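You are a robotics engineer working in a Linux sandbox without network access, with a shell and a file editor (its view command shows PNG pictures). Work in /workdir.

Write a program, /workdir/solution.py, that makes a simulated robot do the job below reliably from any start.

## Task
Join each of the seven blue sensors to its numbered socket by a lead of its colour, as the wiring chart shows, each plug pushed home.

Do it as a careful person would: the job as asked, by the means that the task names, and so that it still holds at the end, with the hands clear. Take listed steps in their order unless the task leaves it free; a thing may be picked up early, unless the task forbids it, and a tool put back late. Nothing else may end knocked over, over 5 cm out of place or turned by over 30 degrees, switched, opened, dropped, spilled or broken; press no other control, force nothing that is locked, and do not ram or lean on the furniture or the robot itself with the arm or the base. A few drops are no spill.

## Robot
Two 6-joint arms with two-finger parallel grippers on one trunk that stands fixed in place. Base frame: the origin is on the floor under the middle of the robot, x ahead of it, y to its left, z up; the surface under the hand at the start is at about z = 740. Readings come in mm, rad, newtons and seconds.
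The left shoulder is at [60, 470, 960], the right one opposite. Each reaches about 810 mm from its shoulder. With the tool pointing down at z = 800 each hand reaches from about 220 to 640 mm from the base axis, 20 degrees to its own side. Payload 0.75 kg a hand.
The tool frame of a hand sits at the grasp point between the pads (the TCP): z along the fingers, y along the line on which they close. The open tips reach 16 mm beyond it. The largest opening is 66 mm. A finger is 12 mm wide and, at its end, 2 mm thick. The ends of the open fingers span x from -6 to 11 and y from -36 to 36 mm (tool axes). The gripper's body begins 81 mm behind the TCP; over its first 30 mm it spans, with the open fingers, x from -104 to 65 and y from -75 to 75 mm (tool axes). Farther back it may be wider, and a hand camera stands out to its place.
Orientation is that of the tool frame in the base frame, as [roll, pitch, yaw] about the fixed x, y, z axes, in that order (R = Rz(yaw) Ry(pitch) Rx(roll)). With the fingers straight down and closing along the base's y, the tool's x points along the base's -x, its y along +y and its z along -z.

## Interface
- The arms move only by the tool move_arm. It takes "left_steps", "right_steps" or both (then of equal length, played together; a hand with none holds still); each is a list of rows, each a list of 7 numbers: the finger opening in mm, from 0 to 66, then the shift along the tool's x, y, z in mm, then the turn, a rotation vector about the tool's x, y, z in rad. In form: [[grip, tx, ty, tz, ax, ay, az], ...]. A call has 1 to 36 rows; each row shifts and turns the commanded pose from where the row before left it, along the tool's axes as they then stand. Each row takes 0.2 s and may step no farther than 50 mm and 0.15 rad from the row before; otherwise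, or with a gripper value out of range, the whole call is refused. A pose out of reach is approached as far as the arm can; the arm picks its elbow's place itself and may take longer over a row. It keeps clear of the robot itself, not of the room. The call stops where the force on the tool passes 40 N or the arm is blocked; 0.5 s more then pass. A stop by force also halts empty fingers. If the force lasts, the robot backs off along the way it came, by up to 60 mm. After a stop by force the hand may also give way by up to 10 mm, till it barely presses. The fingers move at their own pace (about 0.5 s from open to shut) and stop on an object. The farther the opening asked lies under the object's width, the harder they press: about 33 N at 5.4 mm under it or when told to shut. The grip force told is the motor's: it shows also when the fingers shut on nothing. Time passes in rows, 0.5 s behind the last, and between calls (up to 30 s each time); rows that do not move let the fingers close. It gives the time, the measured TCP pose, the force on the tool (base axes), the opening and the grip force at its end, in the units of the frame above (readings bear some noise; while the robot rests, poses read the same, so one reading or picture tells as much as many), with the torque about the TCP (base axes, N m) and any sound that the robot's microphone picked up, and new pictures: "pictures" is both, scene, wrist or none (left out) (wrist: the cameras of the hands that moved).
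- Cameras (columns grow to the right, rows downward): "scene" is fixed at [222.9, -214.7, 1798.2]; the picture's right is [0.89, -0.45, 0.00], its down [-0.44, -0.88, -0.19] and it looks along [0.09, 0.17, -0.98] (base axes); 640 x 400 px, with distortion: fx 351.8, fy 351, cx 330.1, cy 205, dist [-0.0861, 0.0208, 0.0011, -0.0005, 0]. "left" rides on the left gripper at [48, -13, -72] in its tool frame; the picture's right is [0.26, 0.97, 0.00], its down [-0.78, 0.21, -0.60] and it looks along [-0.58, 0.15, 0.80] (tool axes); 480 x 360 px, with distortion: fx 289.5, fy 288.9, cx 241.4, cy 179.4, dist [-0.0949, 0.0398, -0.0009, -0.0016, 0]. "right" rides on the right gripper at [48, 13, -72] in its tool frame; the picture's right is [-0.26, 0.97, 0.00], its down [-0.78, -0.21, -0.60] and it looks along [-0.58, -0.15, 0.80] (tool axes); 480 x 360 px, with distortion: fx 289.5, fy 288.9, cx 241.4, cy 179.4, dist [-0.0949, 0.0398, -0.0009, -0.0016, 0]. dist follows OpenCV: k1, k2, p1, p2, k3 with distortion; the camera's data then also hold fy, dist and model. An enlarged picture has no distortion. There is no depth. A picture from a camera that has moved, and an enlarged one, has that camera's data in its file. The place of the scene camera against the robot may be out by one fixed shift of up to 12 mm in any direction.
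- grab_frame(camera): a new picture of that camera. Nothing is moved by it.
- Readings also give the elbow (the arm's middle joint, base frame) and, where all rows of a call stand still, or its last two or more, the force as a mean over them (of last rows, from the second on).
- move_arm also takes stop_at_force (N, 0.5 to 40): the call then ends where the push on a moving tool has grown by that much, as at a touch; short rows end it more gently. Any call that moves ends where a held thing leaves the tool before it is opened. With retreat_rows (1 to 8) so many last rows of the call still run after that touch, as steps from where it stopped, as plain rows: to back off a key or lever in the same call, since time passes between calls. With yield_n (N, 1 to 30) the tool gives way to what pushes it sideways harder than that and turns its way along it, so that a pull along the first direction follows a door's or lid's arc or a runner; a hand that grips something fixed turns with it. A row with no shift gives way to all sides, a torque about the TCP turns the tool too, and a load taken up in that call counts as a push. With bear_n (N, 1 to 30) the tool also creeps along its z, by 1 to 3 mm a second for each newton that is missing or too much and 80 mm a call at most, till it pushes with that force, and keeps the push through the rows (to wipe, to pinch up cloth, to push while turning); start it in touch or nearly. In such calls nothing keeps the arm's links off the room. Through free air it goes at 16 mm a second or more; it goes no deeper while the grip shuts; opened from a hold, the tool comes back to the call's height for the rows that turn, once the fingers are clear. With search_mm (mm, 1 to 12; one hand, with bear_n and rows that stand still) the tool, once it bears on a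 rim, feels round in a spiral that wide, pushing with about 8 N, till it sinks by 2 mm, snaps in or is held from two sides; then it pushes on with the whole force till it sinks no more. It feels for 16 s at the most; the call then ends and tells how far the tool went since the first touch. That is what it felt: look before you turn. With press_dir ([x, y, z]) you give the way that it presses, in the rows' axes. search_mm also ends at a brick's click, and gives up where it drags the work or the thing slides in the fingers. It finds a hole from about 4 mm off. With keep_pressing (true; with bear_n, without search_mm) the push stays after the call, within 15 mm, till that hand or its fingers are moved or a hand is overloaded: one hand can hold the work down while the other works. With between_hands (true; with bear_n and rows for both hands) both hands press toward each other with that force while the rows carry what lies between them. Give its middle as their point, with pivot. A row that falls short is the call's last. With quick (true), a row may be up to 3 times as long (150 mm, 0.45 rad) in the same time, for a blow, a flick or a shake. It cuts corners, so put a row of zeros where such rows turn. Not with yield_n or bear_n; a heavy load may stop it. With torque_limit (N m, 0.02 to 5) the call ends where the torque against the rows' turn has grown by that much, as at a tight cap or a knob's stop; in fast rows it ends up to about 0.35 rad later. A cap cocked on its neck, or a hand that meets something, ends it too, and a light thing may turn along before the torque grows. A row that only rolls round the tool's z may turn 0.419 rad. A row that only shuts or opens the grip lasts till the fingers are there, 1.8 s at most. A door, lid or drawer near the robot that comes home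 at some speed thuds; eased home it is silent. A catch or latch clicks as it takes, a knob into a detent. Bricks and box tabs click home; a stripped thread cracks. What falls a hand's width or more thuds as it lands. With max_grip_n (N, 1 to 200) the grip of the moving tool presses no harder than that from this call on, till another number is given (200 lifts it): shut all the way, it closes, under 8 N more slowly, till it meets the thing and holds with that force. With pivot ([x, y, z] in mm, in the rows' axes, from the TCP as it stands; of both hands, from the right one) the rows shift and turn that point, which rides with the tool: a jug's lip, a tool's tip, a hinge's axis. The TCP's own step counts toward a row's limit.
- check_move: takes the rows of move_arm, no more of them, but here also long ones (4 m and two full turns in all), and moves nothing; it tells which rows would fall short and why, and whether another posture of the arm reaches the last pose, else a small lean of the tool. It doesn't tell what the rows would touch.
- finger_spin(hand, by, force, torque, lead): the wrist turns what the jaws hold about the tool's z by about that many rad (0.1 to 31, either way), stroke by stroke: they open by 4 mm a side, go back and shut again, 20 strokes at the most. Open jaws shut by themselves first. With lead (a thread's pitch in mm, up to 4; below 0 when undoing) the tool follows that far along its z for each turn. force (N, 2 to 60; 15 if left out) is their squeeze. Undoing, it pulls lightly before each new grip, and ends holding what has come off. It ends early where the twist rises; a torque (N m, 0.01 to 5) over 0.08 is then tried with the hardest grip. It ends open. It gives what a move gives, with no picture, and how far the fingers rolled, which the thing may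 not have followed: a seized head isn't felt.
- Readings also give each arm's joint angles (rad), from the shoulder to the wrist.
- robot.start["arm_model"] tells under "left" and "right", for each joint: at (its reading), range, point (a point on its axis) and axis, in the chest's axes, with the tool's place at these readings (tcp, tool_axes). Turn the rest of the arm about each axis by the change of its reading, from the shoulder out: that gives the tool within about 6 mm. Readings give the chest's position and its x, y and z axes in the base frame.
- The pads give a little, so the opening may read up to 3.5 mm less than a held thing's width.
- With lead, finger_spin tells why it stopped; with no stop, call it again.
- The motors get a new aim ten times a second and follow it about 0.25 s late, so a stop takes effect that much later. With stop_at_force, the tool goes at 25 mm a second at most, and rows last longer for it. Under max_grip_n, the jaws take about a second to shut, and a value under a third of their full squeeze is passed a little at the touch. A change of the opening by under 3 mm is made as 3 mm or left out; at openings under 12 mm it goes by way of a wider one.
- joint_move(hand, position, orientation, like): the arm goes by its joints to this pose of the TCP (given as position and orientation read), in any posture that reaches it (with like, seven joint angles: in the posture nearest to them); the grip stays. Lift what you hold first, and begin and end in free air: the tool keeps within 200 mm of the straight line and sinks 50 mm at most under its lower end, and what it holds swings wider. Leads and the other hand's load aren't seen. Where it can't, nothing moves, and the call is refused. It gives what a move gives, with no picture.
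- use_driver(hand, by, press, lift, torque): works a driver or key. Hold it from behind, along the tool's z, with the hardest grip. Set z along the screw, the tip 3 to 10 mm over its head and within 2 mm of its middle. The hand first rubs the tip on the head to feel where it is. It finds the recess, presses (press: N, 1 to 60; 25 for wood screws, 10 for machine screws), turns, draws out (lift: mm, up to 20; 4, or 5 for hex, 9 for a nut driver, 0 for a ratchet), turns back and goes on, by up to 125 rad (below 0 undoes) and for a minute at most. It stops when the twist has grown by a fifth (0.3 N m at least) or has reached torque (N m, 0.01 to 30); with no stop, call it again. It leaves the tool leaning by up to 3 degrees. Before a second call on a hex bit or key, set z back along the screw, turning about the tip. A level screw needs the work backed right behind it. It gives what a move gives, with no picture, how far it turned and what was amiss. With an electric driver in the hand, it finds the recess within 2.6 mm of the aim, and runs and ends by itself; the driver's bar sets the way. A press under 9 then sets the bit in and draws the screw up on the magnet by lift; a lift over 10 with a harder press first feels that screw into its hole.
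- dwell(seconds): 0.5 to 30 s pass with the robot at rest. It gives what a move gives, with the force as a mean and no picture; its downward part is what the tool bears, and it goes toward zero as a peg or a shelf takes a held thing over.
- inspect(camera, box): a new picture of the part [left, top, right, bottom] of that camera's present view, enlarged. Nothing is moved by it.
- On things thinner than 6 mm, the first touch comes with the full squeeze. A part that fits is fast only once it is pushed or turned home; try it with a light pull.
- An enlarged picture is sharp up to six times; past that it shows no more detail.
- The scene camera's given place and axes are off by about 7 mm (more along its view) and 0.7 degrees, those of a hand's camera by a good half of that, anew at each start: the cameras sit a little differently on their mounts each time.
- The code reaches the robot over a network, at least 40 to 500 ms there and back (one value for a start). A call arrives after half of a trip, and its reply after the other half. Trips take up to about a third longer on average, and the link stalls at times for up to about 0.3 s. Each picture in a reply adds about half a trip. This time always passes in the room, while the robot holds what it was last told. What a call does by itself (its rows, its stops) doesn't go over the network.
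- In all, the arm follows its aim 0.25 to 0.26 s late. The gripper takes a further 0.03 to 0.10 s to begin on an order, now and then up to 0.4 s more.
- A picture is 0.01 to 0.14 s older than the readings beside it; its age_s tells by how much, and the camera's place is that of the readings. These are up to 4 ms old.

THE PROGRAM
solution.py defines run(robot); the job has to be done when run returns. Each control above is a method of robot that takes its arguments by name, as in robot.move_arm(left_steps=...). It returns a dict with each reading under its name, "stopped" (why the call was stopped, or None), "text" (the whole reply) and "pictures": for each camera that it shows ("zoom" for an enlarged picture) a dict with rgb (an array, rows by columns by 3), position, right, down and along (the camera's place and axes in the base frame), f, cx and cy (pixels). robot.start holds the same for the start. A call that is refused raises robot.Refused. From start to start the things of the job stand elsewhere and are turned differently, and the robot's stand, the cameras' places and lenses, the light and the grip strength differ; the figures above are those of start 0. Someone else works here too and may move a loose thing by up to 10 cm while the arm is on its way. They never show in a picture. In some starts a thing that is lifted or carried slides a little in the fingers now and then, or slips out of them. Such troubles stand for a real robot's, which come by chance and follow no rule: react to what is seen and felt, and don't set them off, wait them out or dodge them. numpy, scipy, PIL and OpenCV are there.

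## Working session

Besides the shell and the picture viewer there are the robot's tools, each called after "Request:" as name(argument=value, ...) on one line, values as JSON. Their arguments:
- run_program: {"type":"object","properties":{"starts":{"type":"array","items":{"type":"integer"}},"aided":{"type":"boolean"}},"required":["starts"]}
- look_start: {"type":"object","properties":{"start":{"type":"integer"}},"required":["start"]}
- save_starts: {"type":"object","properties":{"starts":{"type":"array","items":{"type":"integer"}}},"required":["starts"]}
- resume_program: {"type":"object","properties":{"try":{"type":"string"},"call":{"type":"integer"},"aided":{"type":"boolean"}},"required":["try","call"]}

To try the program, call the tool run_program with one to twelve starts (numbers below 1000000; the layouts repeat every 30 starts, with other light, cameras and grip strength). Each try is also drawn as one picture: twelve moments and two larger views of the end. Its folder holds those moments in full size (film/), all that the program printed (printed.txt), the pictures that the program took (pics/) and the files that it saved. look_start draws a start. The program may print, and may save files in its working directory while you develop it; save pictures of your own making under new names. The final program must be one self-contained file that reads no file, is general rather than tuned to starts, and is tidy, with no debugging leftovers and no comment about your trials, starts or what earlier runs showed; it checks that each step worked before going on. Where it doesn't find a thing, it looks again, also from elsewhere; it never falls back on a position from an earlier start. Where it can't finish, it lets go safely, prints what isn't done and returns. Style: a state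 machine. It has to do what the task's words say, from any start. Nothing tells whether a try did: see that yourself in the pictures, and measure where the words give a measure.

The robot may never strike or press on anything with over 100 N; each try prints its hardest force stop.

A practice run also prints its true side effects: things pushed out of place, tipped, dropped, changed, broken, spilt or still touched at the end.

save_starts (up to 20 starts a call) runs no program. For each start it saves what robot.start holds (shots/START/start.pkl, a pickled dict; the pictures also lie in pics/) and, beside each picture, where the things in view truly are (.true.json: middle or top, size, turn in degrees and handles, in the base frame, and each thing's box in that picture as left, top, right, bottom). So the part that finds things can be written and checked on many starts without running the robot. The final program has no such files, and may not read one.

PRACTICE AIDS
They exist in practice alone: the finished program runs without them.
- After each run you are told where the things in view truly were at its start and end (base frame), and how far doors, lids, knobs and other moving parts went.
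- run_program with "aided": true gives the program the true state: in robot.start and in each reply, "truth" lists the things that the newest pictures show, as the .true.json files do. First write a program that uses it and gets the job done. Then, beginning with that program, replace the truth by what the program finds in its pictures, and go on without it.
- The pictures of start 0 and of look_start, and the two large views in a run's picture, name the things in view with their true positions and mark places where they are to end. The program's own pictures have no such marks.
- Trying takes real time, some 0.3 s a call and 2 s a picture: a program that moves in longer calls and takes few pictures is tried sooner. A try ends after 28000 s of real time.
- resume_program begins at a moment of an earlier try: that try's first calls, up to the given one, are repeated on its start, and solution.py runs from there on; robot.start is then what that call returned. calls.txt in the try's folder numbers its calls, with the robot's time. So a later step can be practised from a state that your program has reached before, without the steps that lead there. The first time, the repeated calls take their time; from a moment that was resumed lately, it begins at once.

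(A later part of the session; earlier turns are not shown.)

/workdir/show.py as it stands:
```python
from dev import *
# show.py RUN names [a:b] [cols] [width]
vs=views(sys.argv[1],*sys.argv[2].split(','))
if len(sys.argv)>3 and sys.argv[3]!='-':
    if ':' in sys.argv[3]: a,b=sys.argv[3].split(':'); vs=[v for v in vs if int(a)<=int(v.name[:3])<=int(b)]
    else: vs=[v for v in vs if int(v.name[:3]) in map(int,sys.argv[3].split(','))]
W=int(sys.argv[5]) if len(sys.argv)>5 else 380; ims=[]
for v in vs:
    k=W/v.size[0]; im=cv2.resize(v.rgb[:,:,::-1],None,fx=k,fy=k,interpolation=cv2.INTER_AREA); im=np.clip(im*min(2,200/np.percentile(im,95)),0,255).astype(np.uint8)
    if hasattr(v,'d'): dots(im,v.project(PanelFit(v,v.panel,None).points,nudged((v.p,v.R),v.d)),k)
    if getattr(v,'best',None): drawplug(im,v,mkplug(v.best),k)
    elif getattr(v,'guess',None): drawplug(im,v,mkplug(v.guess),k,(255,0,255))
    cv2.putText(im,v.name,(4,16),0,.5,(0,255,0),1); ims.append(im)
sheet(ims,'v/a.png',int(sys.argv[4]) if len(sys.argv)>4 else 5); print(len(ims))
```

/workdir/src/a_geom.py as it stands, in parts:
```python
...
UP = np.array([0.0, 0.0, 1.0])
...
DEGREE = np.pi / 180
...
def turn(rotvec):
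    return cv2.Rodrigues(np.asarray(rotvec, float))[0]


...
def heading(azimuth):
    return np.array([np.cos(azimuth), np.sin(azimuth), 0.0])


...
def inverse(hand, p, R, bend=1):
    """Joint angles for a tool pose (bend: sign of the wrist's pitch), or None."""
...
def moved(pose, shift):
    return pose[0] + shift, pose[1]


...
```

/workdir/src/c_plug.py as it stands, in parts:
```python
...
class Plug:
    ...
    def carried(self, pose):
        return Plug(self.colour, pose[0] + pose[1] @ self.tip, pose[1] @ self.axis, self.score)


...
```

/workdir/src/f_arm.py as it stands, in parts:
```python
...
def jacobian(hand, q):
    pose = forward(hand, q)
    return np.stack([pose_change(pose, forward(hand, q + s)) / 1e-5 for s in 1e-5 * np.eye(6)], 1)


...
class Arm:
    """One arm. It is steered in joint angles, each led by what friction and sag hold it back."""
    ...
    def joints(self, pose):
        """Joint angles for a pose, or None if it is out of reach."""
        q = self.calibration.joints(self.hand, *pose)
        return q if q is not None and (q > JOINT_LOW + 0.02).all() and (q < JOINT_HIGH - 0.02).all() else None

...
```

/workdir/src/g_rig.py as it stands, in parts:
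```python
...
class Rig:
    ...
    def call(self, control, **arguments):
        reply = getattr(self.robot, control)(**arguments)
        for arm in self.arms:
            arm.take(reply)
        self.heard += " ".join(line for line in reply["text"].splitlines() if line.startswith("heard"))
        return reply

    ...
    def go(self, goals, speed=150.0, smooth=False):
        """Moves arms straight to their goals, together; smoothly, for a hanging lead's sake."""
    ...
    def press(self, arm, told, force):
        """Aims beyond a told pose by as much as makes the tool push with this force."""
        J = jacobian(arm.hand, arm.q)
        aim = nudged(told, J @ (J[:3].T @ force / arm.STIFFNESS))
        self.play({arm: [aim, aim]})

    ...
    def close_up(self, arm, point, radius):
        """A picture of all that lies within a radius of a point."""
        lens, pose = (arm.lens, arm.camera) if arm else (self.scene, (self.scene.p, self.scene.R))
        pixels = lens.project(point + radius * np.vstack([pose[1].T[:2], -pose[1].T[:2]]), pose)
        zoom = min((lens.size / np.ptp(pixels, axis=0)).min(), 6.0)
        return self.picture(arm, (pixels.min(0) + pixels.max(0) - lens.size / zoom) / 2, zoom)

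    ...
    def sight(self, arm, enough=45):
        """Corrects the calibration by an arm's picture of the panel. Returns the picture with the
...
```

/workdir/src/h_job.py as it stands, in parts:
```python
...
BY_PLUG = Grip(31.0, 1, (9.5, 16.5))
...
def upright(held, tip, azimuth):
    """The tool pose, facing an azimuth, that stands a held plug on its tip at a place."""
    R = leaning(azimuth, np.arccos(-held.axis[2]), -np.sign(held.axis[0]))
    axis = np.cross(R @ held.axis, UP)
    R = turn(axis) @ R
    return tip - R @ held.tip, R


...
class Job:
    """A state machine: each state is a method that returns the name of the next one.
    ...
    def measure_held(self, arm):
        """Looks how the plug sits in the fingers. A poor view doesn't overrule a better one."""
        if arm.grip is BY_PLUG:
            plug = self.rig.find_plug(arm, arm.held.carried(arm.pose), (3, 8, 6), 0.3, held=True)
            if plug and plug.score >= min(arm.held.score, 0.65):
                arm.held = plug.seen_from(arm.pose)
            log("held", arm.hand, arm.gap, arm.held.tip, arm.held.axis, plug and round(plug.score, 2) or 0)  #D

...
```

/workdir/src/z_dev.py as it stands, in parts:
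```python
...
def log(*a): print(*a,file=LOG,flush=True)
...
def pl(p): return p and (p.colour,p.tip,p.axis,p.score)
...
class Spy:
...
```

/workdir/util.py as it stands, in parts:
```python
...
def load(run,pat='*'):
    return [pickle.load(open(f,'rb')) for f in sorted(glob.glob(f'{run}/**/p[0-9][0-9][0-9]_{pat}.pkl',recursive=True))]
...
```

```bash
cd /workdir && ./lg 039_start60 1,60 230 | grep -v "cand\|^ p[0-9]\|File\|\^\|raise" | head -32; python3 show.py 039_start60 plug - 5 380
```

```text
== plug_socket t0#515
held 13.1 [27.6 0.78 21.4] [-0.84 -0.03 -0.54] 0.82
sight 77 [0.34 0.19 0.79 -0.09 0.17 -0.10]
sight 95 [0.43 -0.64 0.00 0.09 -0.02 0.10]
held 13.1 [27.6 0.80 21.5] [-0.85 -0.03 -0.53] 0.81
 peck 6 [0.00 0.00 0.00] [0.81 -0.43 -2.3]
0 kin mid[-1.05 -0.32 28.7] ax[0.08 -0.68] tau[-0.00 0.00 -1.46 1.6 0.14 -0.20] lev[0.00 -0.41 -0.22 -0.05 0.16 0.00] F[0.50 0.60 5.7]
 cam n86 mid[-0.78 -0.46 28.7] ax[0.17 -0.66] plug mid[-1.9 -0.32 28.5] ax[3.3 -1.6] 0.75 
5 kin mid[-1.6 -0.38 27.8] ax[0.36 -0.80] tau[-0.03 -0.11 0.22 1.6 -0.54 -0.28] lev[0.00 -0.41 -0.22 -0.05 0.16 0.00] F[2.2 0.30 6.4]
 cam n86 mid[-1.43 -0.46 27.8] ax[0.45 -0.77] plug mid[-2.8 -0.35 27.6] ax[3.5 -1.6] 0.76 
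10 kin mid[-2.4 -0.39 26.1] ax[1.04 -0.56] tau[0.02 3.1 1.38 1.04 -0.75 -0.10] lev[0.00 -0.41 -0.22 -0.05 0.16 0.00] F[2.0 0.90 10.6]
 cam n84 mid[-2.2 -0.21 26.2] ax[1.11 -0.59] plug mid[-2.5 -0.28 26.2] ax[-4.0 -0.66] 0.86 
14 kin mid[-2.2 -0.50 25.5] ax[1.19 -0.82] tau[0.16 6.8 1.9 1.11 -1.06 -0.08] lev[0.00 -0.41 -0.22 -0.05 0.15 0.00] F[0.00 -0.70 18.8]
 cam n86 mid[-2.1 -0.29 25.4] ax[1.26 -0.80] plug mid[-1.6 -0.48 25.6] ax[-6.1 -0.50] 0.78 
16 kin mid[-2.0 -0.48 25.2] ax[1.21 -0.86] tau[0.17 8.1 2.4 1.05 -1.35 -0.06] lev[0.00 -0.41 -0.22 -0.05 0.15 0.00] F[-0.50 -1.00 19.9]
 cam n87 mid[-2.0 -0.22 25.2] ax[1.30 -0.84] plug mid[-1.36 -0.44 25.4] ax[-7.0 -0.16] 0.76 
18 kin mid[-2.2 -0.27 24.4] ax[1.44 -0.90] tau[0.21 9.1 2.8 1.15 -1.39 -0.05] lev[0.00 -0.41 -0.22 -0.05 0.15 0.00] F[-1.10 -2.2 24.2]
 cam n86 mid[-2.2 -0.04 24.4] ax[1.5 -0.90] plug mid[-2.9 0.06 24.7] ax[-2.9 -0.15] 0.72 
20 kin mid[-2.2 -0.08 23.4] ax[1.9 -0.70] tau[0.38 11.3 3.3 1.13 -1.23 0.09] lev[0.00 -0.41 -0.22 -0.05 0.15 0.00] F[-2.8 -2.7 25.8]
 cam n89 mid[-2.2 0.18 23.2] ax[2.0 -0.69] plug mid[-2.8 0.38 24.4] ax[-3.1 0.31] 0.71 
22 kin mid[-2.2 -0.11 23.1] ax[2.0 -0.70] tau[0.42 13.2 3.7 0.90 -1.40 0.14] lev[0.00 -0.41 -0.22 -0.05 0.15 0.00] F[-1.40 -5.6 27.8]
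 cam n89 mid[-2.2 0.21 22.9] ax[2.0 -0.69] plug mid[-4.3 0.14 24.0] ax[3.3 0.89] 0.65 
Traceback (most recent call last):
ValueError: end

left [-158.2 240.2 1088.8] [2.3 -0.16 1.7 0.00 1.7 -0.00] 27.7
[402.3 -238.0 805.0] [0.88 0.48 2.3 -2.0 0.80 2.6] 13.1
10
```

View /workdir/v/a.png

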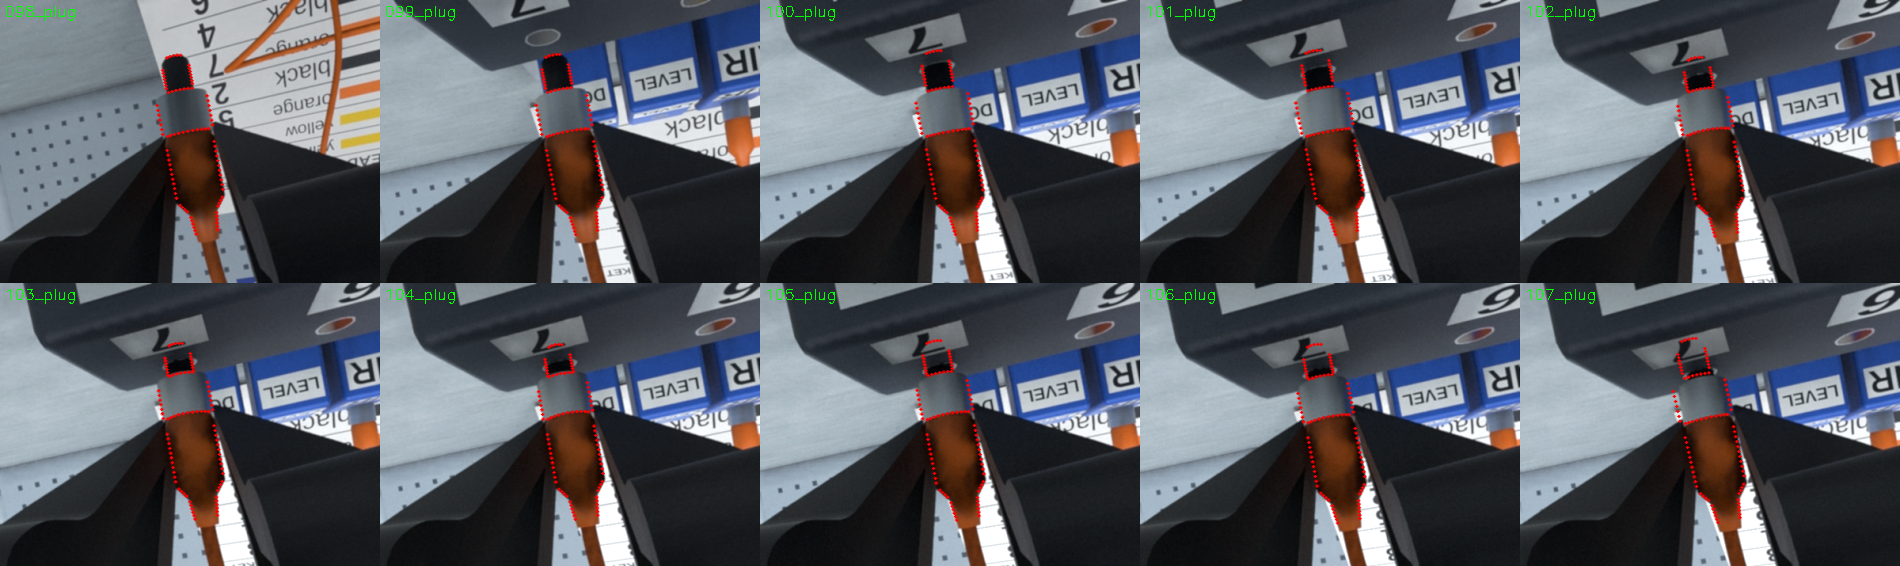

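```bash
cd /workdir && python3 -c "
import json; d=json.load(open('shots/0/pics/000_scene.true.json')); d=d if isinstance(d,list) else d.get('things',d)
for t in d[:4]: print(t)
print([t.get('name') for t in d]); print([t for t in d if 'plug' not in t['name'] and 'lead' not in t['name']][:12])"; sed -n 1,245p src/b_panel.py | grep -n "def \|^class \|^[A-Z_, ]* = "
```

```text
{'name': 'yellow sensor lead', 'centre': [324.0, 121.0, 743.0], 'corners': [[283.0, 40.0, 747.0], [322.0, 30.0, 747.0], [357.0, 183.0, 742.0], [331.0, 198.0, 742.0]], 'top_z': 747.0, 'box': [300, 137, 323, 187]}
{'name': 'yellow plug', 'centre': [277.0, 15.0, 747.0], 'size': [15.0, 15.0, 51.0], 'yaw': -15.0, 'tilt': 90, 'foot_top_z': [740.0, 755.0], 'box': [308, 187, 315, 204]}
{'name': 'yellow plug', 'centre': [316.0, 5.0, 747.0], 'size': [15.0, 15.0, 51.0], 'yaw': 167.0, 'tilt': 90, 'foot_top_z': [740.0, 755.0], 'box': [321, 184, 327, 201]}
{'name': 'yellow sensor lead', 'centre': [401.0, -426.0, 743.0], 'corners': [[355.0, -352.0, 747.0], [412.0, -503.0, 742.0], [442.0, -493.0, 742.0], [390.0, -333.0, 747.0]], 'top_z': 747.0, 'box': [390, 281, 439, 332]}
['yellow sensor lead', 'yellow plug', 'yellow plug', 'yellow sensor lead', 'yellow plug', 'yellow plug', 'orange sensor lead', 'orange plug', 'orange plug', 'black sensor lead', 'black plug', 'black plug', 'orange sensor lead', 'orange plug', 'orange plug', 'black sensor lead']
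[]
5:PITCH, ROW_GAP = 44.0, 115.0
6:SOCKET_TOP, SENSOR_TOP = TABLE + 38.0, TABLE + 52.0
8:HOLES = np.array([[(r - 0.5) * ROW_GAP, (3 - k) * PITCH, (SOCKET_TOP, SENSOR_TOP)[r]]
12:class Panel:
13:    def __init__(self, middle, yaw):
17:    def world(self, points):
20:    def local(self, points):
23:    def distance(self, points):
29:def spot_panel(view):
40:        def share(points):
49:def fit_pose(view, spread, points, pixels, normals=None, noise=0.3, start=None):
56:    def residual(x):
62:        J = np.stack([(residual(d + s) - r) / s.sum() for s in steps], 1)
65:        H = prior + J.T @ (J * w[:, None])
71:LABELS = ((0, (-27.95, -10.0, 0.0), (-12.95, 10.0, 0.0), UP),
74:RIM_RADIUS = 4.8
77:def panel_marks():
92:class PanelFit:
95:    MARKS = panel_marks()
97:    def __init__(self, view, panel, spread):
109:    def pixels(self, d, points):
112:    def guesses(self, count=4):
138:    def edges(self, d, reach):
147:        def look(shift):
158:    def refine(self, d):
167:    def best(self):
171:        def strain(d):
174:        def merit(fit):
182:def fit_panel(view, panel):
196:class Calibration:
200:    ARM = np.r_[np.radians([0.5, 0.5, 0.7, 2.2, 2.2, 2.8]), [3.5] * 3, np.radians([0.35] * 3)]
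201:    BASE = np.r_[12.0, 12.0, 2.5, np.radians([0.15, 0.15, 0.8])]
202:    PLAY = np.r_[[0.6] * 3, np.radians([0.2] * 3)]
204:    def __init__(self):
208:    def part(self, hand, x=None):
212:    def tool(self, hand, q, x=None):
216:        B = turn(base[3:])
219:    def joints(self, hand, p, R, bend=1):
222:        B = turn(base[3:])
226:    def camera(self, hand, q, mount, x=None):
232:    def spread(self, hand, q, mount):
234:        J = np.stack([pose_change(pose, self.camera(hand, q, mount, self.x + s)) / 1e-4
238:    def learn(self, J, spread, d, left_over):
245:BENCH_MIDDLE = np.array([450.0, 0.0, TABLE])
```

```bash
cd /workdir && cat > src/zz_exp.py <<'E'
_spy=Spy.__getattr__
def _ga(s,name):
    f=_spy(s,name)
    def g(**kw):
        r=f(**kw)
        if r.get('truth'): G['truth']=r['truth']
        return r
    return g
Spy.__getattr__=_ga
def true_plug(at):
    T=G['truth']; T=T if isinstance(T,list) else sum(T.values(),[])
    if not G.get('told'): G['told']=1; log('NAMES',[t['name'] for t in T])
    c=[t for t in T if t['name'].endswith('plug')]
    return min(c,key=lambda t:np.linalg.norm(t['centre']-at)) if c else None
_insert=Job.insert
def insert(self,arm,hole,azimuth):
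    rig=self.rig; place=rig.panel.holes[hole]; fw=heading(azimuth)
    p,R=upright(arm.held,place+130*UP-15*fw,azimuth)
    rig.go({arm:(p,R)},100)
    for a in (-14,-9):
        T=turn(a*DEGREE*np.cross(UP,fw)); c=p+R@arm.held.at(31.); pose=(c+T@(p-c),T@R)
        if arm.joints(pose) is None: continue
        rig.go({arm:pose},100); rig.sight(arm); arm.held.score=0; self.measure_held(arm)
        e=arm.held.carried(arm.pose); t=true_plug(e.at(30.))
        log('TILT',G['n'],hole,arm.hand,e.colour,round(e.score,2),round(np.degrees(np.arccos(e.axis[2])),2),t['tilt'],*(e.at(30.)-place).round(2),*t['centre'],*e.axis.round(4),round(azimuth,3))
    _insert(self,arm,hole,azimuth)
    rig.close_up(arm,place,40); t=true_plug(place+19*UP); log('HOME',hole,*t['centre'],t['tilt'],*place.round(2))
Job.insert=insert
_lg=Job.let_go
def let_go(self,arm,back):
    at=arm.held and arm.grip is BY_PLUG and arm.held.carried(arm.pose).at(30.)
    _lg(self,arm,back)
    if at is not False and at is not None and at[2]<830:
        self.rig.close_up(arm,at,40); t=true_plug(at); log('FREE',t['name'],*t['centre'],t['tilt'],t['foot_top_z'])
Job.let_go=let_go
E
./mk 0
```

```text
1832 solution.py
```

Request:
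run_program(starts=[62,63,69], aided=true)

```text
start 62: the program ran to its end; ended at 1416 s after 883 calls; force stops 0; side effects: none; picture: runs/040_start62/film.png
truly, at the start (base frame, mm): yellow sensor lead middle [333.0, 215.0, 743.0]; yellow plug middle [283.0, 111.0, 747.0], turned -17.0 degrees; yellow plug middle [321.0, 100.0, 747.0], turned 166.0 degrees; yellow sensor lead middle [314.0, -480.0, 743.0]; yellow plug middle [338.0, -366.0, 747.0], turned 157.0 degrees; yellow plug middle [375.0, -381.0, 747.0], turned -21.0 degrees; orange sensor lead middle [396.0, 284.0, 743.0]; orange plug middle [380.0, 169.0, 747.0], turned -2.0 degrees; orange plug middle [420.0, 171.0, 747.0], turned -176.0 degrees; black sensor lead middle [441.0, -441.0, 743.0]; black plug middle [430.0, -326.0, 747.0], turned 175.0 degrees; black plug middle [470.0, -329.0, 747.0], turned -3.0 degrees; orange sensor lead middle [435.0, 270.0, 746.0]; orange plug middle [473.0, 160.0, 747.0], turned -153.0 degrees; orange plug middle [505.0, 180.0, 747.0], turned -154.0 degrees; black sensor lead middle [526.0, 296.0, 743.0]
truly, at the end (base frame, mm): yellow sensor lead middle [477.0, 17.0, 913.0]; yellow plug middle [419.0, 32.0, 797.0], turned 79.0 degrees; yellow plug middle [535.0, -12.0, 811.0], turned 133.0 degrees; yellow sensor lead middle [456.0, -238.0, 895.0]; yellow plug middle [420.0, -188.0, 797.0], turned -125.0 degrees; yellow plug middle [535.0, -232.0, 811.0], turned 82.0 degrees; orange sensor lead middle [511.0, -133.0, 838.0]; orange plug middle [535.0, -56.0, 811.0], turned -51.0 degrees; orange plug middle [420.0, -144.0, 797.0], turned -101.0 degrees; black sensor lead middle [456.0, -71.0, 900.0]; black plug middle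 [420.0, -12.0, 797.0], turned -107.0 degrees; black plug middle [535.0, -100.0, 811.0], turned 81.0 degrees; orange sensor lead middle [512.0, -236.0, 847.0]; orange plug middle [420.0, -233.0, 797.0], turned 76.0 degrees; orange plug middle [535.0, -144.0, 811.0], turned 129.0 degrees; black sensor lead middle [479.0, -142.0, 910.0]
done [1, 0, 2, 3, 4, 5, 6] t1416#883 1265

start 63: the program ran to its end; ended at 1348 s after 852 calls; force stops 0; side effects: none; picture: runs/040_start63/film.png
truly, at the start (base frame, mm): yellow sensor lead middle [251.0, 197.0, 742.0]; yellow plug middle [286.0, 87.0, 747.0], turned 28.0 degrees; yellow plug middle [321.0, 106.0, 747.0], turned 28.0 degrees; yellow sensor lead middle [244.0, -327.0, 741.0]; yellow plug middle [289.0, -220.0, 747.0], turned -34.0 degrees; yellow plug middle [322.0, -242.0, 747.0], turned -34.0 degrees; orange sensor lead middle [370.0, 271.0, 743.0]; orange plug middle [376.0, 155.0, 747.0], turned 12.0 degrees; orange plug middle [415.0, 164.0, 747.0], turned -166.0 degrees; black sensor lead middle [447.0, -485.0, 743.0]; black plug middle [423.0, -371.0, 747.0], turned -179.0 degrees; black plug middle [463.0, -370.0, 747.0], turned 3.0 degrees; orange sensor lead middle [481.0, 235.0, 743.0]; orange plug middle [463.0, 122.0, 747.0], turned -1.0 degrees; orange plug middle [500.0, 121.0, 747.0], turned -176.0 degrees; black sensor lead middle [564.0, 298.0, 743.0]
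truly, at the end (base frame, mm): yellow sensor lead middle [474.0, -219.0, 912.0]; yellow plug middle [535.0, -231.0, 811.0], turned -47.0 degrees; yellow plug middle [419.0, -188.0, 797.0], turned -111.0 degrees; yellow sensor lead middle [474.0, -8.0, 911.0]; yellow plug middle [534.0, 32.0, 811.0], turned 59.0 degrees; yellow plug middle [420.0, -56.0, 797.0], turned 78.0 degrees; orange sensor lead middle [513.0, -156.0, 846.0]; orange plug middle [535.0, -57.0, 812.0], turned -54.0 degrees; orange plug middle [421.0, -145.0, 797.0], turned -102.0 degrees; black sensor lead middle [504.0, -100.0, 885.0]; black plug middle [535.0, -188.0, 811.0], turned 88.0 degrees; black plug middle [420.0, -100.0, 797.0], turned 74.0 degrees; orange sensor lead middle [512.0, -232.0, 849.0]; orange plug middle [535.0, -144.0, 811.0], turned -46.0 degrees; orange plug middle [419.0, -232.0, 797.0], turned -103.0 degrees; black sensor lead middle [490.0, -36.0, 903.0]
done [2, 1, 3, 4, 5, 6, 0] t1348#852 1213

start 69: the program ran to its end; ended at 1507 s after 1054 calls; force stops 4, the hardest at 40 N; side effects: io orange lead2 b is still touched; io orange lead4 a is still touched; io orange lead4 b is still touched; picture: runs/040_start69/film.png
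truly, at the start (base frame, mm): yellow sensor lead middle [352.0, 97.0, 743.0]; yellow plug middle [341.0, -18.0, 747.0], turned 3.0 degrees; yellow plug middle [381.0, -15.0, 747.0], turned -175.0 degrees; yellow sensor lead middle [300.0, -369.0, 742.0]; yellow plug middle [328.0, -256.0, 747.0], turned -25.0 degrees; yellow plug middle [364.0, -273.0, 747.0], turned -25.0 degrees; orange sensor lead middle [441.0, 223.0, 743.0]; orange plug middle [429.0, 108.0, 747.0], turned 3.0 degrees; orange plug middle [469.0, 111.0, 747.0], turned -175.0 degrees; black sensor lead middle [473.0, -478.0, 743.0]; black plug middle [452.0, -364.0, 747.0], turned -180.0 degrees; black plug middle [492.0, -363.0, 747.0], turned 2.0 degrees; orange sensor lead middle [520.0, 178.0, 743.0]; orange plug middle [501.0, 64.0, 747.0], turned 0.0 degrees; orange plug middle [541.0, 65.0, 747.0], turned -178.0 degrees; black sensor lead middle [607.0, 222.0, 743.0]
truly, at the end (base frame, mm): yellow sensor lead middle [562.0, -116.0, 864.0]; yellow plug middle [470.0, -106.0, 797.0], turned 79.0 degrees; yellow plug middle [585.0, -19.0, 812.0], turned 125.0 degrees; yellow sensor lead middle [300.0, -369.0, 742.0]; yellow plug middle [328.0, -256.0, 747.0], turned -25.0 degrees; yellow plug middle [364.0, -273.0, 747.0], turned -25.0 degrees; orange sensor lead middle [333.0, -162.0, 831.0]; orange plug middle [468.0, -194.0, 800.0], turned 79.0 degrees; orange plug middle [162.0, -179.0, 840.0], turned 140.0 degrees; black sensor lead middle [549.0, -64.0, 889.0]; black plug middle [585.0, -150.0, 811.0], turned 90.0 degrees; black plug middle [469.0, -62.0, 797.0], turned 81.0 degrees; orange sensor lead middle [-131.0, -191.0, 944.0]; orange plug middle [7.0, -186.0, 840.0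], turned 80.0 degrees; orange plug middle [-128.0, -256.0, 1082.0], turned -132.0 degrees; black sensor lead middle [607.0, 222.0, 743.0]
plug_socket: the plug doesn't go home
plug_socket: the plug doesn't go home
hang_lead: the arm was stopped (stopped in row 8 (right hand): the force on the tool passed its limit at 40 N (the readings are from after the stop); the commanded pose is now the measured one)
hang_lead: the arm was stopped (stopped in row 16 (right hand): the force on the tool passed its limit at 40 N (the readings are from after the stop); the commanded pose is now the measured one)
lay_down: the arm was stopped (stopped in row 6 (right hand): the force on the tool passed its limit at 40 N (the readings are from after the stop); the commanded pose is now the measured one)
choose_lead: the arm was stopped (stopped in row 5 (right hand): the force on the tool passed its limit at 40 N (the readings are from after the stop); the commanded pose is now the measured one)
EXC error("OpenCV(4.12.0) /io/opencv/modules/imgproc/src/imgwarp.cpp:1703: error: (-215:Assertion failed) !_map1.empty() in function 'remap'\n")
done [0, 1, 2, 3] t1504#1054 1286
```

```bash
cd /workdir && grep -h NAMES runs/040_start62/log.txt; cat > t20.py <<'E'
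import sys,glob,numpy as np
np.set_printoptions(precision=1,suppress=True,linewidth=200)
for d in sorted(glob.glob(f'runs/{sys.argv[1]}*')):
    L=[l.split() for l in open(d+'/log.txt')]
    H=[list(map(float,w[1:])) for w in L if w and w[0]=='HOME']
    off=np.mean([np.array(h[1:4])-h[5:8] for h in H],0)-[0,0,19]; pl={int(h[0]):np.array(h[5:8]) for h in H}
    print(d,off,[int(h[4]) for h in H],[w[5] for w in L if w and w[0]=='FREE'])
    last=None
    for w in L:
        if w and w[0]=='TILT':
            hole=int(w[2]); v=list(map(float,w[5:])); az=v[-1]; fw=np.array([np.cos(az),np.sin(az),0]); sd=np.array([-fw[1],fw[0],0])
            if hole not in pl: continue
            e=np.array(v[3:6])+pl[hole]+off; t=np.array(v[6:9]); dd=t-e
            if hole!=last: print(f'\n{hole:2d} {w[3][0]} {w[4][0]}',end=' ')
            last=hole; print(f'| p{w[1]} s{v[0]:.2f} dtilt {v[2]-v[1]:5.1f} d {dd@fw:5.1f} {dd@sd:5.1f} {dd[2]:5.1f}',end=' ')
    print()
E
python3 t20.py 040; grep -h TILT runs/040_start62/log.txt | head -2; ./sm 040_start69 | cut -c1-200
```

```text
NAMES ['yellow sensor lead', 'yellow plug', 'yellow plug', 'yellow sensor lead', 'yellow plug', 'yellow plug', 'orange sensor lead', 'orange plug', 'orange plug', 'black sensor lead', 'black plug', 'black plug', 'orange sensor lead', 'orange plug', 'orange plug', 'black sensor lead']
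runs/040_start62 [-6.3  2.1  0. ] [2, 2, 1, 2, 1, 1, 1, 0, 1, 4, 0, 1, 1, 0] ['811.0', '797.0', '811.0', '797.0', '811.0', '797.0', '811.0', '797.0', '811.0', '797.0', '811.0', '797.0', '811.0', '797.0']

 8 r y | p11 s0.76 dtilt   0.7 d  -1.6  -1.4  -0.8 | p13 s0.72 dtilt   0.8 d  -2.0  -1.2  -0.1 
 0 r y | p23 s0.91 dtilt   1.2 d   1.8  -3.5  -0.4 | p25 s0.87 dtilt   1.2 d   2.1  -2.8   0.3 
 7 l y | p38 s0.92 dtilt -13.0 d  62.3   0.7 -136.5 | p40 s0.90 dtilt  -8.2 d  62.0  -1.5 -136.2 
 2 l y | p49 s0.90 dtilt -11.8 d  16.4  85.3 -135.6 | p51 s0.90 dtilt  -6.9 d  15.8  84.6 -133.3 
 9 r o | p66 s0.71 dtilt   1.1 d  -1.3  -0.5  -0.3 | p68 s0.66 dtilt   0.9 d  -1.8  -1.3  -0.9 
 4 r o | p78 s0.82 dtilt   0.4 d   1.9  -2.6  -0.1 | p80 s0.83 dtilt   1.2 d   1.6  -2.9  -0.1 
10 r b | p93 s0.43 dtilt   1.6 d  -0.7  -1.0  -0.6 | p95 s0.40 dtilt   2.8 d  -7.0   1.6   0.6 
 1 r b | p104 s0.68 dtilt   0.7 d   2.7  -3.5  -0.8 | p106 s0.61 dtilt   0.6 d   2.3  -2.7  -0.2 
11 r o | p122 s0.77 dtilt   0.3 d  -1.2  -0.8  -0.3 | p124 s0.73 dtilt   0.9 d  -1.7  -0.9  -0.6 
 6 r o | p133 s0.85 dtilt   0.9 d   2.1  -3.4  -0.6 | p135 s0.77 dtilt   1.5 d   1.6  -3.1  -0.7 
12 r b | p156 s0.21 dtilt  -8.4 d  51.6   2.1 -138.0 | p158 s0.38 dtilt  -8.4 d  53.9   3.2 -137.8 
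 3 r b | p167 s0.67 dtilt -12.8 d  15.7 -47.4 -140.5 | p169 s0.68 dtilt  -8.2 d  13.8 -48.1 -142.9 
13 r y | p182 s0.76 dtilt   0.8 d  -0.7  -0.8  -1.1 | p184 s0.80 dtilt   0.6 d  -1.9  -0.2  -0.5 
 5 r y | p193 s0.87 dtilt   0.9 d   1.7  -3.3  -0.9 | p195 s0.82 dtilt   0.9 d   0.9  -2.7  -1.0 
runs/040_start63 [ 7.1 -6.4 -2.5] [1, 1, 1, 90, 1, 3, 0, 6, 1, 1, 2, 4, 2, 1] ['811.0', '797.0', '811.0', '747.0', '811.0', '812.0', '811.0', '797.0', '811.0', '797.0', '811.0', '797.0', '811.0', '797.0']

 9 r o | p11 s0.85 dtilt   1.1 d  -2.8  10.7   1.4 | p13 s0.81 dtilt   1.0 d  -2.7  10.1   2.0 
 4 r o | p22 s0.94 dtilt   0.7 d  -8.8  -3.8   2.0 | p24 s0.87 dtilt   1.2 d  -9.1  -3.5   1.9 
 8 l y | p39 s0.89 dtilt -12.7 d  61.7 -13.1 -130.5 | p41 s0.90 dtilt  -7.7 d  62.8 -14.3 -129.1 
 0 l y | p50 s0.90 dtilt -12.7 d 117.6 -91.2 -124.8 | p52 s0.82 dtilt  -8.1 d 119.1 -90.6 -122.3 
10 r b | p67 s0.39 dtilt  -9.1 d  49.5  18.9 -136.3 | p69 s0.32 dtilt  -5.3 d  48.7  15.9 -135.2 
 1 r b | p78 s0.73 dtilt -10.5 d 119.8 -47.6 -122.4 | p80 s0.64 dtilt  -5.5 d 119.1 -46.3 -123.0 
11 r o | p97 s0.86 dtilt   0.6 d  -2.0  10.3   1.9 | p99 s0.84 dtilt   0.4 d  -2.7  10.3   1.6 
 6 r o | p108 s0.90 dtilt   1.4 d  -9.8  -3.5   1.4 | p110 s0.80 dtilt   1.1 d  -9.8  -3.8   1.7 
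12 r b | p123 s0.50 dtilt   2.4 d  -4.2  11.2   1.3 | p125 s0.43 dtilt   0.3 d  -3.1  11.3   0.9 
 3 r b | p134 s0.69 dtilt   0.9 d  -8.7  -3.8   1.8 | p136 s0.67 dtilt   0.6 d  -8.5  -3.1   2.2 
13 r y | p149 s0.77 dtilt   1.2 d  -2.0  11.0   1.7 | p151 s0.86 dtilt   0.9 d  -1.8  10.7   2.2 
 5 r y | p160 s0.89 dtilt   0.8 d  -8.5  -3.3   1.2 | p162 s0.80 dtilt   0.8 d  -9.5  -3.5   1.1 
 7 l y | p178 s0.68 dtilt   0.4 d   5.0 -11.0   1.8 | p180 s0.38 dtilt  -2.5 d   5.7  -9.9   0.7 
 2 l y | p189 s0.84 dtilt   1.2 d  -8.5  -2.3   1.7 | p191 s0.86 dtilt   1.0 d  -8.9  -2.6   1.8 
runs/040_start69 [ 7.  -6.8  0. ] [1, 1, 1, 2, 2, 4, 2, 2, 2] ['811.0', '797.0', '811.0', '797.0', '811.0', '797.0', '811.0', '797.0', '811.0']

 7 r y | p14 s0.81 dtilt   0.9 d   6.8   1.0  -0.5 | p16 s0.79 dtilt   1.2 d   6.2   0.8  -0.5 
 2 r y | p27 s0.88 dtilt   0.9 d   1.6   4.2  -0.8 | p29 s0.89 dtilt   0.5 d   2.0   3.7  -0.2 
 8 r y | p42 s0.73 dtilt -13.0 d  64.9   4.1 -136.7 | p44 s0.70 dtilt  -8.2 d  65.6   5.2 -135.9 
 0 r y | p55 s0.89 dtilt  -8.2 d  14.0 -83.4 -139.5 | p57 s0.88 dtilt  -3.3 d  14.5 -83.9 -138.7 
 9 r o | p73 s0.84 dtilt   1.1 d   6.4  -0.9  -0.3 | p75 s0.84 dtilt   1.0 d   5.5  -0.8  -0.9 
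 4 r o | p86 s0.92 dtilt   1.3 d   1.3   4.8  -0.6 | p88 s0.89 dtilt   0.8 d   0.8   4.3  -1.3 
10 r b | p101 s0.00 dtilt   0.8 d   6.6  -0.2  -0.8 | p103 s0.42 dtilt   0.4 d   5.8  -0.5  -1.1 
 1 r b | p112 s0.76 dtilt   0.7 d   2.6   4.4  -0.2 | p114 s0.74 dtilt   0.4 d   1.8   4.6  -1.0 
11 r o | p127 s0.89 dtilt   1.2 d   6.9  -0.2  -0.4 | p129 s0.84 dtilt   1.2 d   6.4  -0.2  -0.7 
TILT 11 8 right yellow 0.76 14.29 15 -1.54 -14.55 158.82 534.0 -25.0 950.0 -0.0296 -0.2451 0.9691 1.484
TILT 13 8 right yellow 0.72 9.16 10 -1.33 -15.17 152.12 534.0 -26.0 944.0 -0.0133 -0.1587 0.9872 1.484
## 040_start69
 s0 r c0.2 l66 [1p t159#83] [1p t223#130] 
 s1 r c0.2 r31 [1p t333#193] [1p t393#236] 
 s2 r c0.0 l66 [1p t515#306] [1p t578#351] 
 s3 r c0.0 r31 [1p t691#419] [1p t752#466] 
 s4 r c2.0 l66 [1p t865#535] 
   !plug_socket t928#580 the plug doesn't go home | l [-150.0 242.0 1087. 
   !plug_socket t1191#796 the plug doesn't go home | l [-150.0 243.0 1087. {t1433#1002 move_arm None ['heard: thud']} {t1460#1015 move_arm None ['heard: pop']} {t1464#1018 move_arm stopped in row 8 (r
   !hang_lead t1462#1017 the arm was stopped (stopped in row 8 (right han {t1471#1023 move_arm stopped in row 16 (r} 
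   !hang_lead t1466#1021 the arm was stopped (stopped in row 16 (right ha {t1474#1027 move_arm stopped in row 6 (ri} 
   !lay_down t1472#1026 the arm was stopped (stopped in row 6 (right han {t1477#1031 move_arm stopped in row 5 (ri} 
   !choose_lead t1475#1030 the arm was stopped (stopped in row 5 (right han {t1482#1035 move_arm None ['heard: pop']} {t1484#1036 joint_move None ['heard: thud} 
```

```bash
cd /workdir && cat > src/zz_exp.py <<'E'
_take=Arm.take
def take(self,reply):
    _take(self,reply); self.torque=np.array(reply[self.hand+'_wrist_torque'])
Arm.take=take
def probe(job,arm,hole,tag):
    rig=job.rig; rig.call('dwell',seconds=1.0)
    g=arm.held.carried(arm.pose); mid=g.at(31.); place=rig.panel.holes[hole]
    dq=(inverse(arm.hand,*arm.told)-arm.q)*1000; Jq=jacobian(arm.hand,arm.q)
    tr=-(Jq[:3].T@arm.force/1000+Jq[3:].T@arm.torque)
    if tag=='0': log('J',Jq[:3]/1000)
    log(f"{tag} mid{mid-place} ax{np.degrees(g.axis[:2])} dq{dq} tr{tr} q{(arm.q-G.setdefault('q0',arm.q))*1000}",rig.heard)
def push_home(self,arm,touching,depth):
    rig=self.rig; hole=self.wiring[self.sensor][1] if self.half_done else 7+self.sensor
    probe(self,arm,hole,'0')
    for force in (5,10,14,16,18,20,22):
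        if "snap" in rig.heard or (force>5 and depth()<1.6): break
        rig.press(arm,moved(touching,-min(depth()+2,10.5)*UP),-force*UP)
        probe(self,arm,hole,str(force))
    if depth()<1.6: return False
    raise ValueError('end')
Job.push_home=push_home
E
./mk 0 038_start60 515
```

```text
runs/038_start60/c0515_plug_socket.ck
1818 solution.py
```

Request:
resume_program(try="038_start60", call=515)

```text
start 60: the program ran to its end; ended at 1049 s after 55 calls; force stops 0; side effects: io orange lead2 a is still touched; picture: runs/041_start60/film.png
truly, at the start (base frame, mm): yellow sensor lead middle [324.0, 121.0, 743.0]; yellow plug middle [277.0, 15.0, 747.0], turned -15.0 degrees; yellow plug middle [316.0, 6.0, 747.0], turned 167.0 degrees; yellow sensor lead middle [401.0, -426.0, 743.0]; yellow plug middle [343.0, -329.0, 747.0], turned -152.0 degrees; yellow plug middle [378.0, -310.0, 747.0], turned 28.0 degrees; orange sensor lead middle [298.0, 254.0, 743.0]; orange plug middle [273.0, 141.0, 747.0], turned -4.0 degrees; orange plug middle [313.0, 139.0, 747.0], turned 178.0 degrees; black sensor lead middle [471.0, -478.0, 743.0]; black plug middle [412.0, -378.0, 747.0], turned -160.0 degrees; black plug middle [450.0, -364.0, 747.0], turned 21.0 degrees; orange sensor lead middle [400.0, 264.0, 743.0]; orange plug middle [450.0, 159.0, 747.0], turned 35.0 degrees; orange plug middle [483.0, 183.0, 747.0], turned -143.0 degrees; black sensor lead middle [570.0, 229.0, 743.0]
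truly, at the end (base frame, mm): yellow sensor lead middle [324.0, 121.0, 743.0]; yellow plug middle [277.0, 15.0, 747.0], turned -15.0 degrees; yellow plug middle [316.0, 6.0, 747.0], turned 167.0 degrees; yellow sensor lead middle [473.0, -19.0, 911.0]; yellow plug middle [421.0, -56.0, 797.0], turned -80.0 degrees; yellow plug middle [535.0, 33.0, 811.0], turned -127.0 degrees; orange sensor lead middle [490.0, -207.0, 907.0]; orange plug middle [420.0, -232.0, 797.0], turned 78.0 degrees; orange plug middle [535.0, -144.0, 811.0], turned 128.0 degrees; black sensor lead middle [495.0, -16.0, 895.0]; black plug middle [535.0, -100.0, 811.0], turned 89.0 degrees; black plug middle [420.0, -12.0, 797.0], turned 78.0 degrees; orange sensor lead middle [514.0, -154.0, 864.0]; orange plug middle [421.0, -145.0, 797.0], turned 78.0 degrees; orange plug middle [535.0, -57.0, 812.0], turned 140.0 degrees; black sensor lead middle [570.0, 229.0, 743.0]
EXC ValueError('end')
done [2, 1, 0, 3] t1049#570 62
```

```bash
cd /workdir && ./lg 041_start60 1,60 230 | grep -v "cand\|^ p[0-9]\|File\|\^\|raise\|sight" | head -16
```

```text
== plug_socket t0#515
held 13.1 [27.6 0.76 21.5] [-0.84 -0.03 -0.54] 0.79
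held 13.1 [27.6 0.78 21.5] [-0.85 -0.03 -0.53] 0.78
 peck 6 [0.00 0.00 0.00] [1.5 -1.9 -0.47]
J [[-0.23 -0.09 -0.24 -0.03 0.09 0.00]
 [0.37 -0.11 -0.29 -0.13 -0.08 0.00]
 [0.00 -0.41 -0.22 -0.05 0.16 0.00]]
0 mid[-0.31 -1.9 30.8] ax[-0.17 -0.15] dq[0.81 5.0 -5.9 10.3 -2.8 -1.8] tr[-0.42 3.8 1.04 0.28 -1.15 0.07] q[0.00 0.00 0.00 0.00 0.00 0.00] 
5 mid[-0.19 -1.9 30.8] ax[-0.04 0.01] dq[-0.02 4.3 0.99 9.2 -20.8 -0.95] tr[0.37 4.9 1.7 0.39 -2.2 0.10] q[0.38 -0.47 -2.5 8.6 -1.7 -8.9] 
 peck 6 [0.00 0.00 0.00] [0.10 -1.03 -0.81]
J [[-0.23 -0.09 -0.24 -0.04 0.09 0.00]
 [0.37 -0.11 -0.29 -0.13 -0.09 0.00]
 [0.00 -0.41 -0.22 -0.05 0.16 0.00]]
0 mid[-1.6 -0.60 30.4] ax[0.16 0.12] dq[-0.18 6.0 -3.4 -1.6 1.9 11.9] tr[0.16 3.9 0.35 -0.02 -1.38 0.04] q[5.7 -0.40 -4.1 18.1 -3.4 -15.8] 
5 mid[-0.63 -0.52 30.3] ax[0.14 0.01] dq[3.7 5.0 0.79 16.3 -13.5 -0.38] tr[-0.38 5.1 2.0 0.46 -1.9 0.04] q[1.6 -0.19 -3.6 6.7 -6.4 -10.4] 
 peck 6 [-0.25 0.25 0.00] [-0.84 -0.54 -1.00]
```

```bash
cd /workdir && ./lg 041_start60 1,90 230 | grep -v "cand\|^ p[0-9]\|File\|\^\|raise\|sight\|^J\|^ \[" | sed -n 10,34p
```

```text
 peck 6 [-0.25 0.25 0.00] [-0.84 -0.54 -1.00]
0 mid[-2.4 -0.03 30.3] ax[0.37 0.21] dq[-1.13 7.2 -2.8 -10.6 4.1 19.4] tr[0.02 3.9 -0.30 -0.20 -1.40 0.04] q[9.0 -1.22 -6.1 29.5 -5.5 -24.3] 
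5 mid[-1.6 0.02 30.3] ax[0.34 0.14] dq[1.34 5.6 2.6 1.8 -13.0 9.2] tr[0.92 4.9 0.69 -0.04 -2.4 0.11] q[6.8 -0.49 -7.4 26.0 -6.5 -22.7] 
 peck 6 [-0.25 0.75 0.00] [-0.85 1.28 -1.04]
0 mid[-2.4 1.8 30.2] ax[0.13 0.12] dq[-3.5 5.1 -4.4 -2.7 -0.41 9.6] tr[0.46 3.9 -0.63 -0.35 -1.6 0.06] q[12.4 2.3 -8.5 25.2 -1.6 -19.0] 
5 mid[-2.2 1.6 30.3] ax[0.21 0.08] dq[-3.4 4.5 2.3 -1.7 -17.8 6.2] tr[0.42 4.1 0.62 0.09 -2.0 0.10] q[12.8 2.2 -10.9 33.1 -2.1 -22.9] 
 peck 6 [-1.00 -0.50 0.00] [-1.41 1.5 -0.79]
0 mid[-3.0 1.8 30.3] ax[0.05 0.02] dq[-7.1 3.7 -1.5 -5.0 -1.9 9.2] tr[0.15 3.9 0.95 0.09 -1.31 -0.02] q[14.0 1.7 -6.0 22.9 0.51 -14.0] 
5 mid[-2.9 1.9 30.2] ax[0.28 -0.06] dq[-5.3 5.2 3.4 1.30 -14.1 4.8] tr[-0.15 4.6 1.29 0.23 -1.9 0.01] q[12.0 -0.22 -6.2 23.0 -5.5 -16.1] 
held 13.1 [29.8 0.23 15.5] [-0.94 -0.00 -0.35] 0.82
held 13.1 [31.3 0.16 15.9] [-0.94 -0.00 -0.34] 0.83
 peck 6 [-1.00 -0.75 0.00] [-0.35 -0.06 -3.4]
0 mid[-2.0 0.12 27.5] ax[0.24 -0.24] dq[-2.4 -7.1 -2.8 -8.9 -0.81 2.3] tr[0.26 2.6 -1.01 -0.49 -1.28 0.07] q[53.5 125.7 16.8 -124.2 270.8 230.6] 
5 mid[-1.7 -0.10 25.4] ax[0.88 -0.06] dq[2.1 -8.2 2.3 0.06 -9.9 0.95] tr[0.27 2.8 0.03 -0.18 -1.48 0.05] q[48.9 125.7 16.6 -129.1 258.4 226.9] 
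10 mid[-1.24 -0.12 23.9] ax[1.31 -0.13] dq[5.8 4.5 4.6 2.8 -18.0 5.6] tr[0.43 4.9 1.41 0.05 -2.6 0.04] q[45.3 126.3 15.1 -131.9 249.3 227.0] 
14 mid[-1.02 -0.30 19.9] ax[2.1 -0.40] dq[9.4 9.3 9.6 1.9 -17.2 5.4] tr[1.02 6.4 2.4 0.21 -3.0 0.03] q[41.6 132.0 11.0 -132.2 235.8 232.3] heard: snap
Traceback (most recent call last):
ValueError: end

left [-159.0 240.4 1087.6] [2.3 -0.16 1.7 0.00 1.7 -0.00] 27.7
[402.7 -238.5 801.9] [0.92 0.61 2.3 -2.1 1.08 2.9] 13.1
```

```bash
cd /workdir && cat > t21.py <<'E'
import sys,glob,numpy as np
for d in sorted(glob.glob(f'runs/{sys.argv[1]}*')):
    print(d[-2:],end=': '); last={}; st=''; pk=0
    for l in open(d+'/log.txt'):
        w=l.replace('[',' ').replace(']',' ').split()
        if not w: continue
        if w[0]=='==': st=w[1]+w[2][w[2].index('#'):]
        if w[0]=='shut': last[w[1]]=None; pk=0
        if w[0]=='peck': pk+=1
        if w[0]=='held' and float(w[9])>0.55:
            v=np.array(w[3:9],float); a=np.degrees(np.arctan2(-v[5],-v[3])); c=v[:3]+31*v[3:]
            if last.get(w[1]) is not None:
                a0,c0=last[w[1]]
                if abs(a-a0)>3.5 or np.linalg.norm(c-c0)>2.5: print(f'{st} pk{pk} {a-a0:+.0f}d {np.linalg.norm(c-c0):.0f}mm;',end=' ')
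            last[w[1]]=a,c; pk=0
    print()
E
python3 t21.py 038; python3 t21.py 040;  awk '/== plug_socket t.*#580/,/SETBACK/' runs/040_start69/log.txt | grep -v "cand\|^   p[0-9]\|sight\|TILT" | sed 's/right //; s/  */ /g' | cut -c1-110 | tr '\n' ';' | sed 's/; push /|/g' | tr ';' '\n' | head -14
```

```text
60: plug_socket#515 pk5 +21d 12mm; plug_socket#515 pk5 +8d 2mm; plug_socket#662 pk5 -5d 2mm; plug_socket#662 pk5 +4d 1mm; 
61: plug_socket#588 pk3 +6d 4mm; 
62: 
63: 
64: 
65: plug_socket#109 pk0 -8d 1mm; 
66: plug_socket#114 pk0 -9d 1mm; 
67: plug_socket#397 pk0 -5d 0mm; plug_socket#492 pk0 -4d 1mm; plug_socket#492 pk5 +4d 1mm; plug_sensor#580 pk0 -4d 0mm; 
68: plug_socket#407 pk0 -7d 0mm; 
69: plug_socket#777 pk5 -8d 1mm; 
70: 
71: 
62: plug_socket#577 pk5 -6d 0mm; plug_socket#828 pk5 -14d 1mm; 
63: 
69: 
== plug_socket t928#580
held 13.2 [29.2 0.36 21.2] [-0.85 -0.00 -0.52] 0.92
held 13.2 [29.2 0.34 21.3] [-0.85 -0.00 -0.52] 0.81
held 13.2 [29.2 0.35 21.3] [-0.85 -0.00 -0.52] 0.79
held 13.2 [29.3 0.37 21.2] [-0.85 -0.00 -0.52] 0.83
 peck 6 [0.00 0.00 0.00] [-0.47 0.05 -3.1]|5 4.0 |10 5.5 |14 6.6 |18 7.6 |22 10.0 |25 11.6 
 peck 6 [0.00 0.00 0.00] [-0.77 -0.85 -5.0]|5 6.3 |10 7.6 |14 9.9 |18 10.7 |22 11.5 |25 12.9 
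 peck 6 [0.00 0.00 0.00] [-1.01 -0.65 -5.5]|5 7.0 |10 9.4 |14 11.1 |18 12.1 |22 13.0 |25 13.4 
 peck 6 [0.00 0.00 0.00] [-0.02 -0.05 -5.9]|5 6.8 |10 7.0 |14 7.0 |18 7.5 |22 10.5 |25 18.8 
 peck 6 [0.25 0.25 0.00] [0.37 -0.00 -4.9]|5 6.7 |10 15.4 |14 16.3 |18 17.7 |22 18.4 |25 18.5 
held 13.2 [29.3 0.37 21.2] [-0.85 -0.00 -0.52] 0
held 13.2 [29.2 0.32 21.2] [-0.85 -0.00 -0.52] 0
 peck 6 [0.25 0.50 0.00] [-0.75 -0.09 -4.5]|5 8.0 |10 15.2 |14 15.3 |18 15.4 |22 15.3 |25 15.4 
 peck 6 [0.25 0.75 0.00] [1.17 1.09 -3.5]|5 5.5 |10 13.0 |14 15.5 |18 15.6 |22 16.2 |25 17.0 
```

```bash
cd /workdir && cat > src/zz_exp.py <<'E'
_take=Arm.take
def take(self,reply):
    _take(self,reply); self.torque=np.array(reply[self.hand+'_wrist_torque'])
Arm.take=take
def probe(job,arm,hole,tag):
    rig=job.rig; r=rig.call('move_arm',pictures='wrist',**{arm.hand+'_steps':[[0.]*7]*4})
    G['n']+=1; cv2.imwrite(f"w{G['n']:03d}.jpg",r['pictures'][arm.hand]['rgb'][:,:,::-1])
    g=arm.held.carried(arm.pose); mid=g.at(30.); place=rig.panel.holes[hole]
    t=min([t for t in r['truth'] if t['name'].endswith('plug')],key=lambda t:np.linalg.norm(t['centre']-mid))
    Jq=jacobian(arm.hand,arm.q); tr=-(Jq[:3].T@arm.force/1000+Jq[3:].T@arm.torque)
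    log(f"{tag} mid{mid-place} ax{np.degrees(g.axis[:2])} T{t['centre']} {t['tilt']} F{tr[1]/Jq[2,1]*-1000:.1f} {tr[2]/Jq[2,2]*-1000:.1f} {tr[4]/Jq[2,4]*-1000:.1f} gap {arm.gap} {r[arm.hand+'_grip_force']}",rig.heard)
def push_home(self,arm,touching,depth):
    rig=self.rig; hole=self.wiring[self.sensor][1] if self.half_done else 7+self.sensor
    probe(self,arm,hole,'0')
    for force in (5,10,12,14,16,18,20,22,24):
        if "snap" in rig.heard or (force>5 and depth()<1.6): break
        rig.press(arm,moved(touching,-min(depth()+2,10.5)*UP),-force*UP)
        probe(self,arm,hole,str(force))
    if depth()<1.6: return False
    rig.press(arm, moved(touching, -depth() * UP), 2 * UP); probe(self,arm,hole,'rel')
    raise ValueError('end')
Job.push_home=push_home
E
./mk 0 040_start69 580
```

```text
runs/040_start69/c0580_plug_socket.ck
1819 solution.py
```

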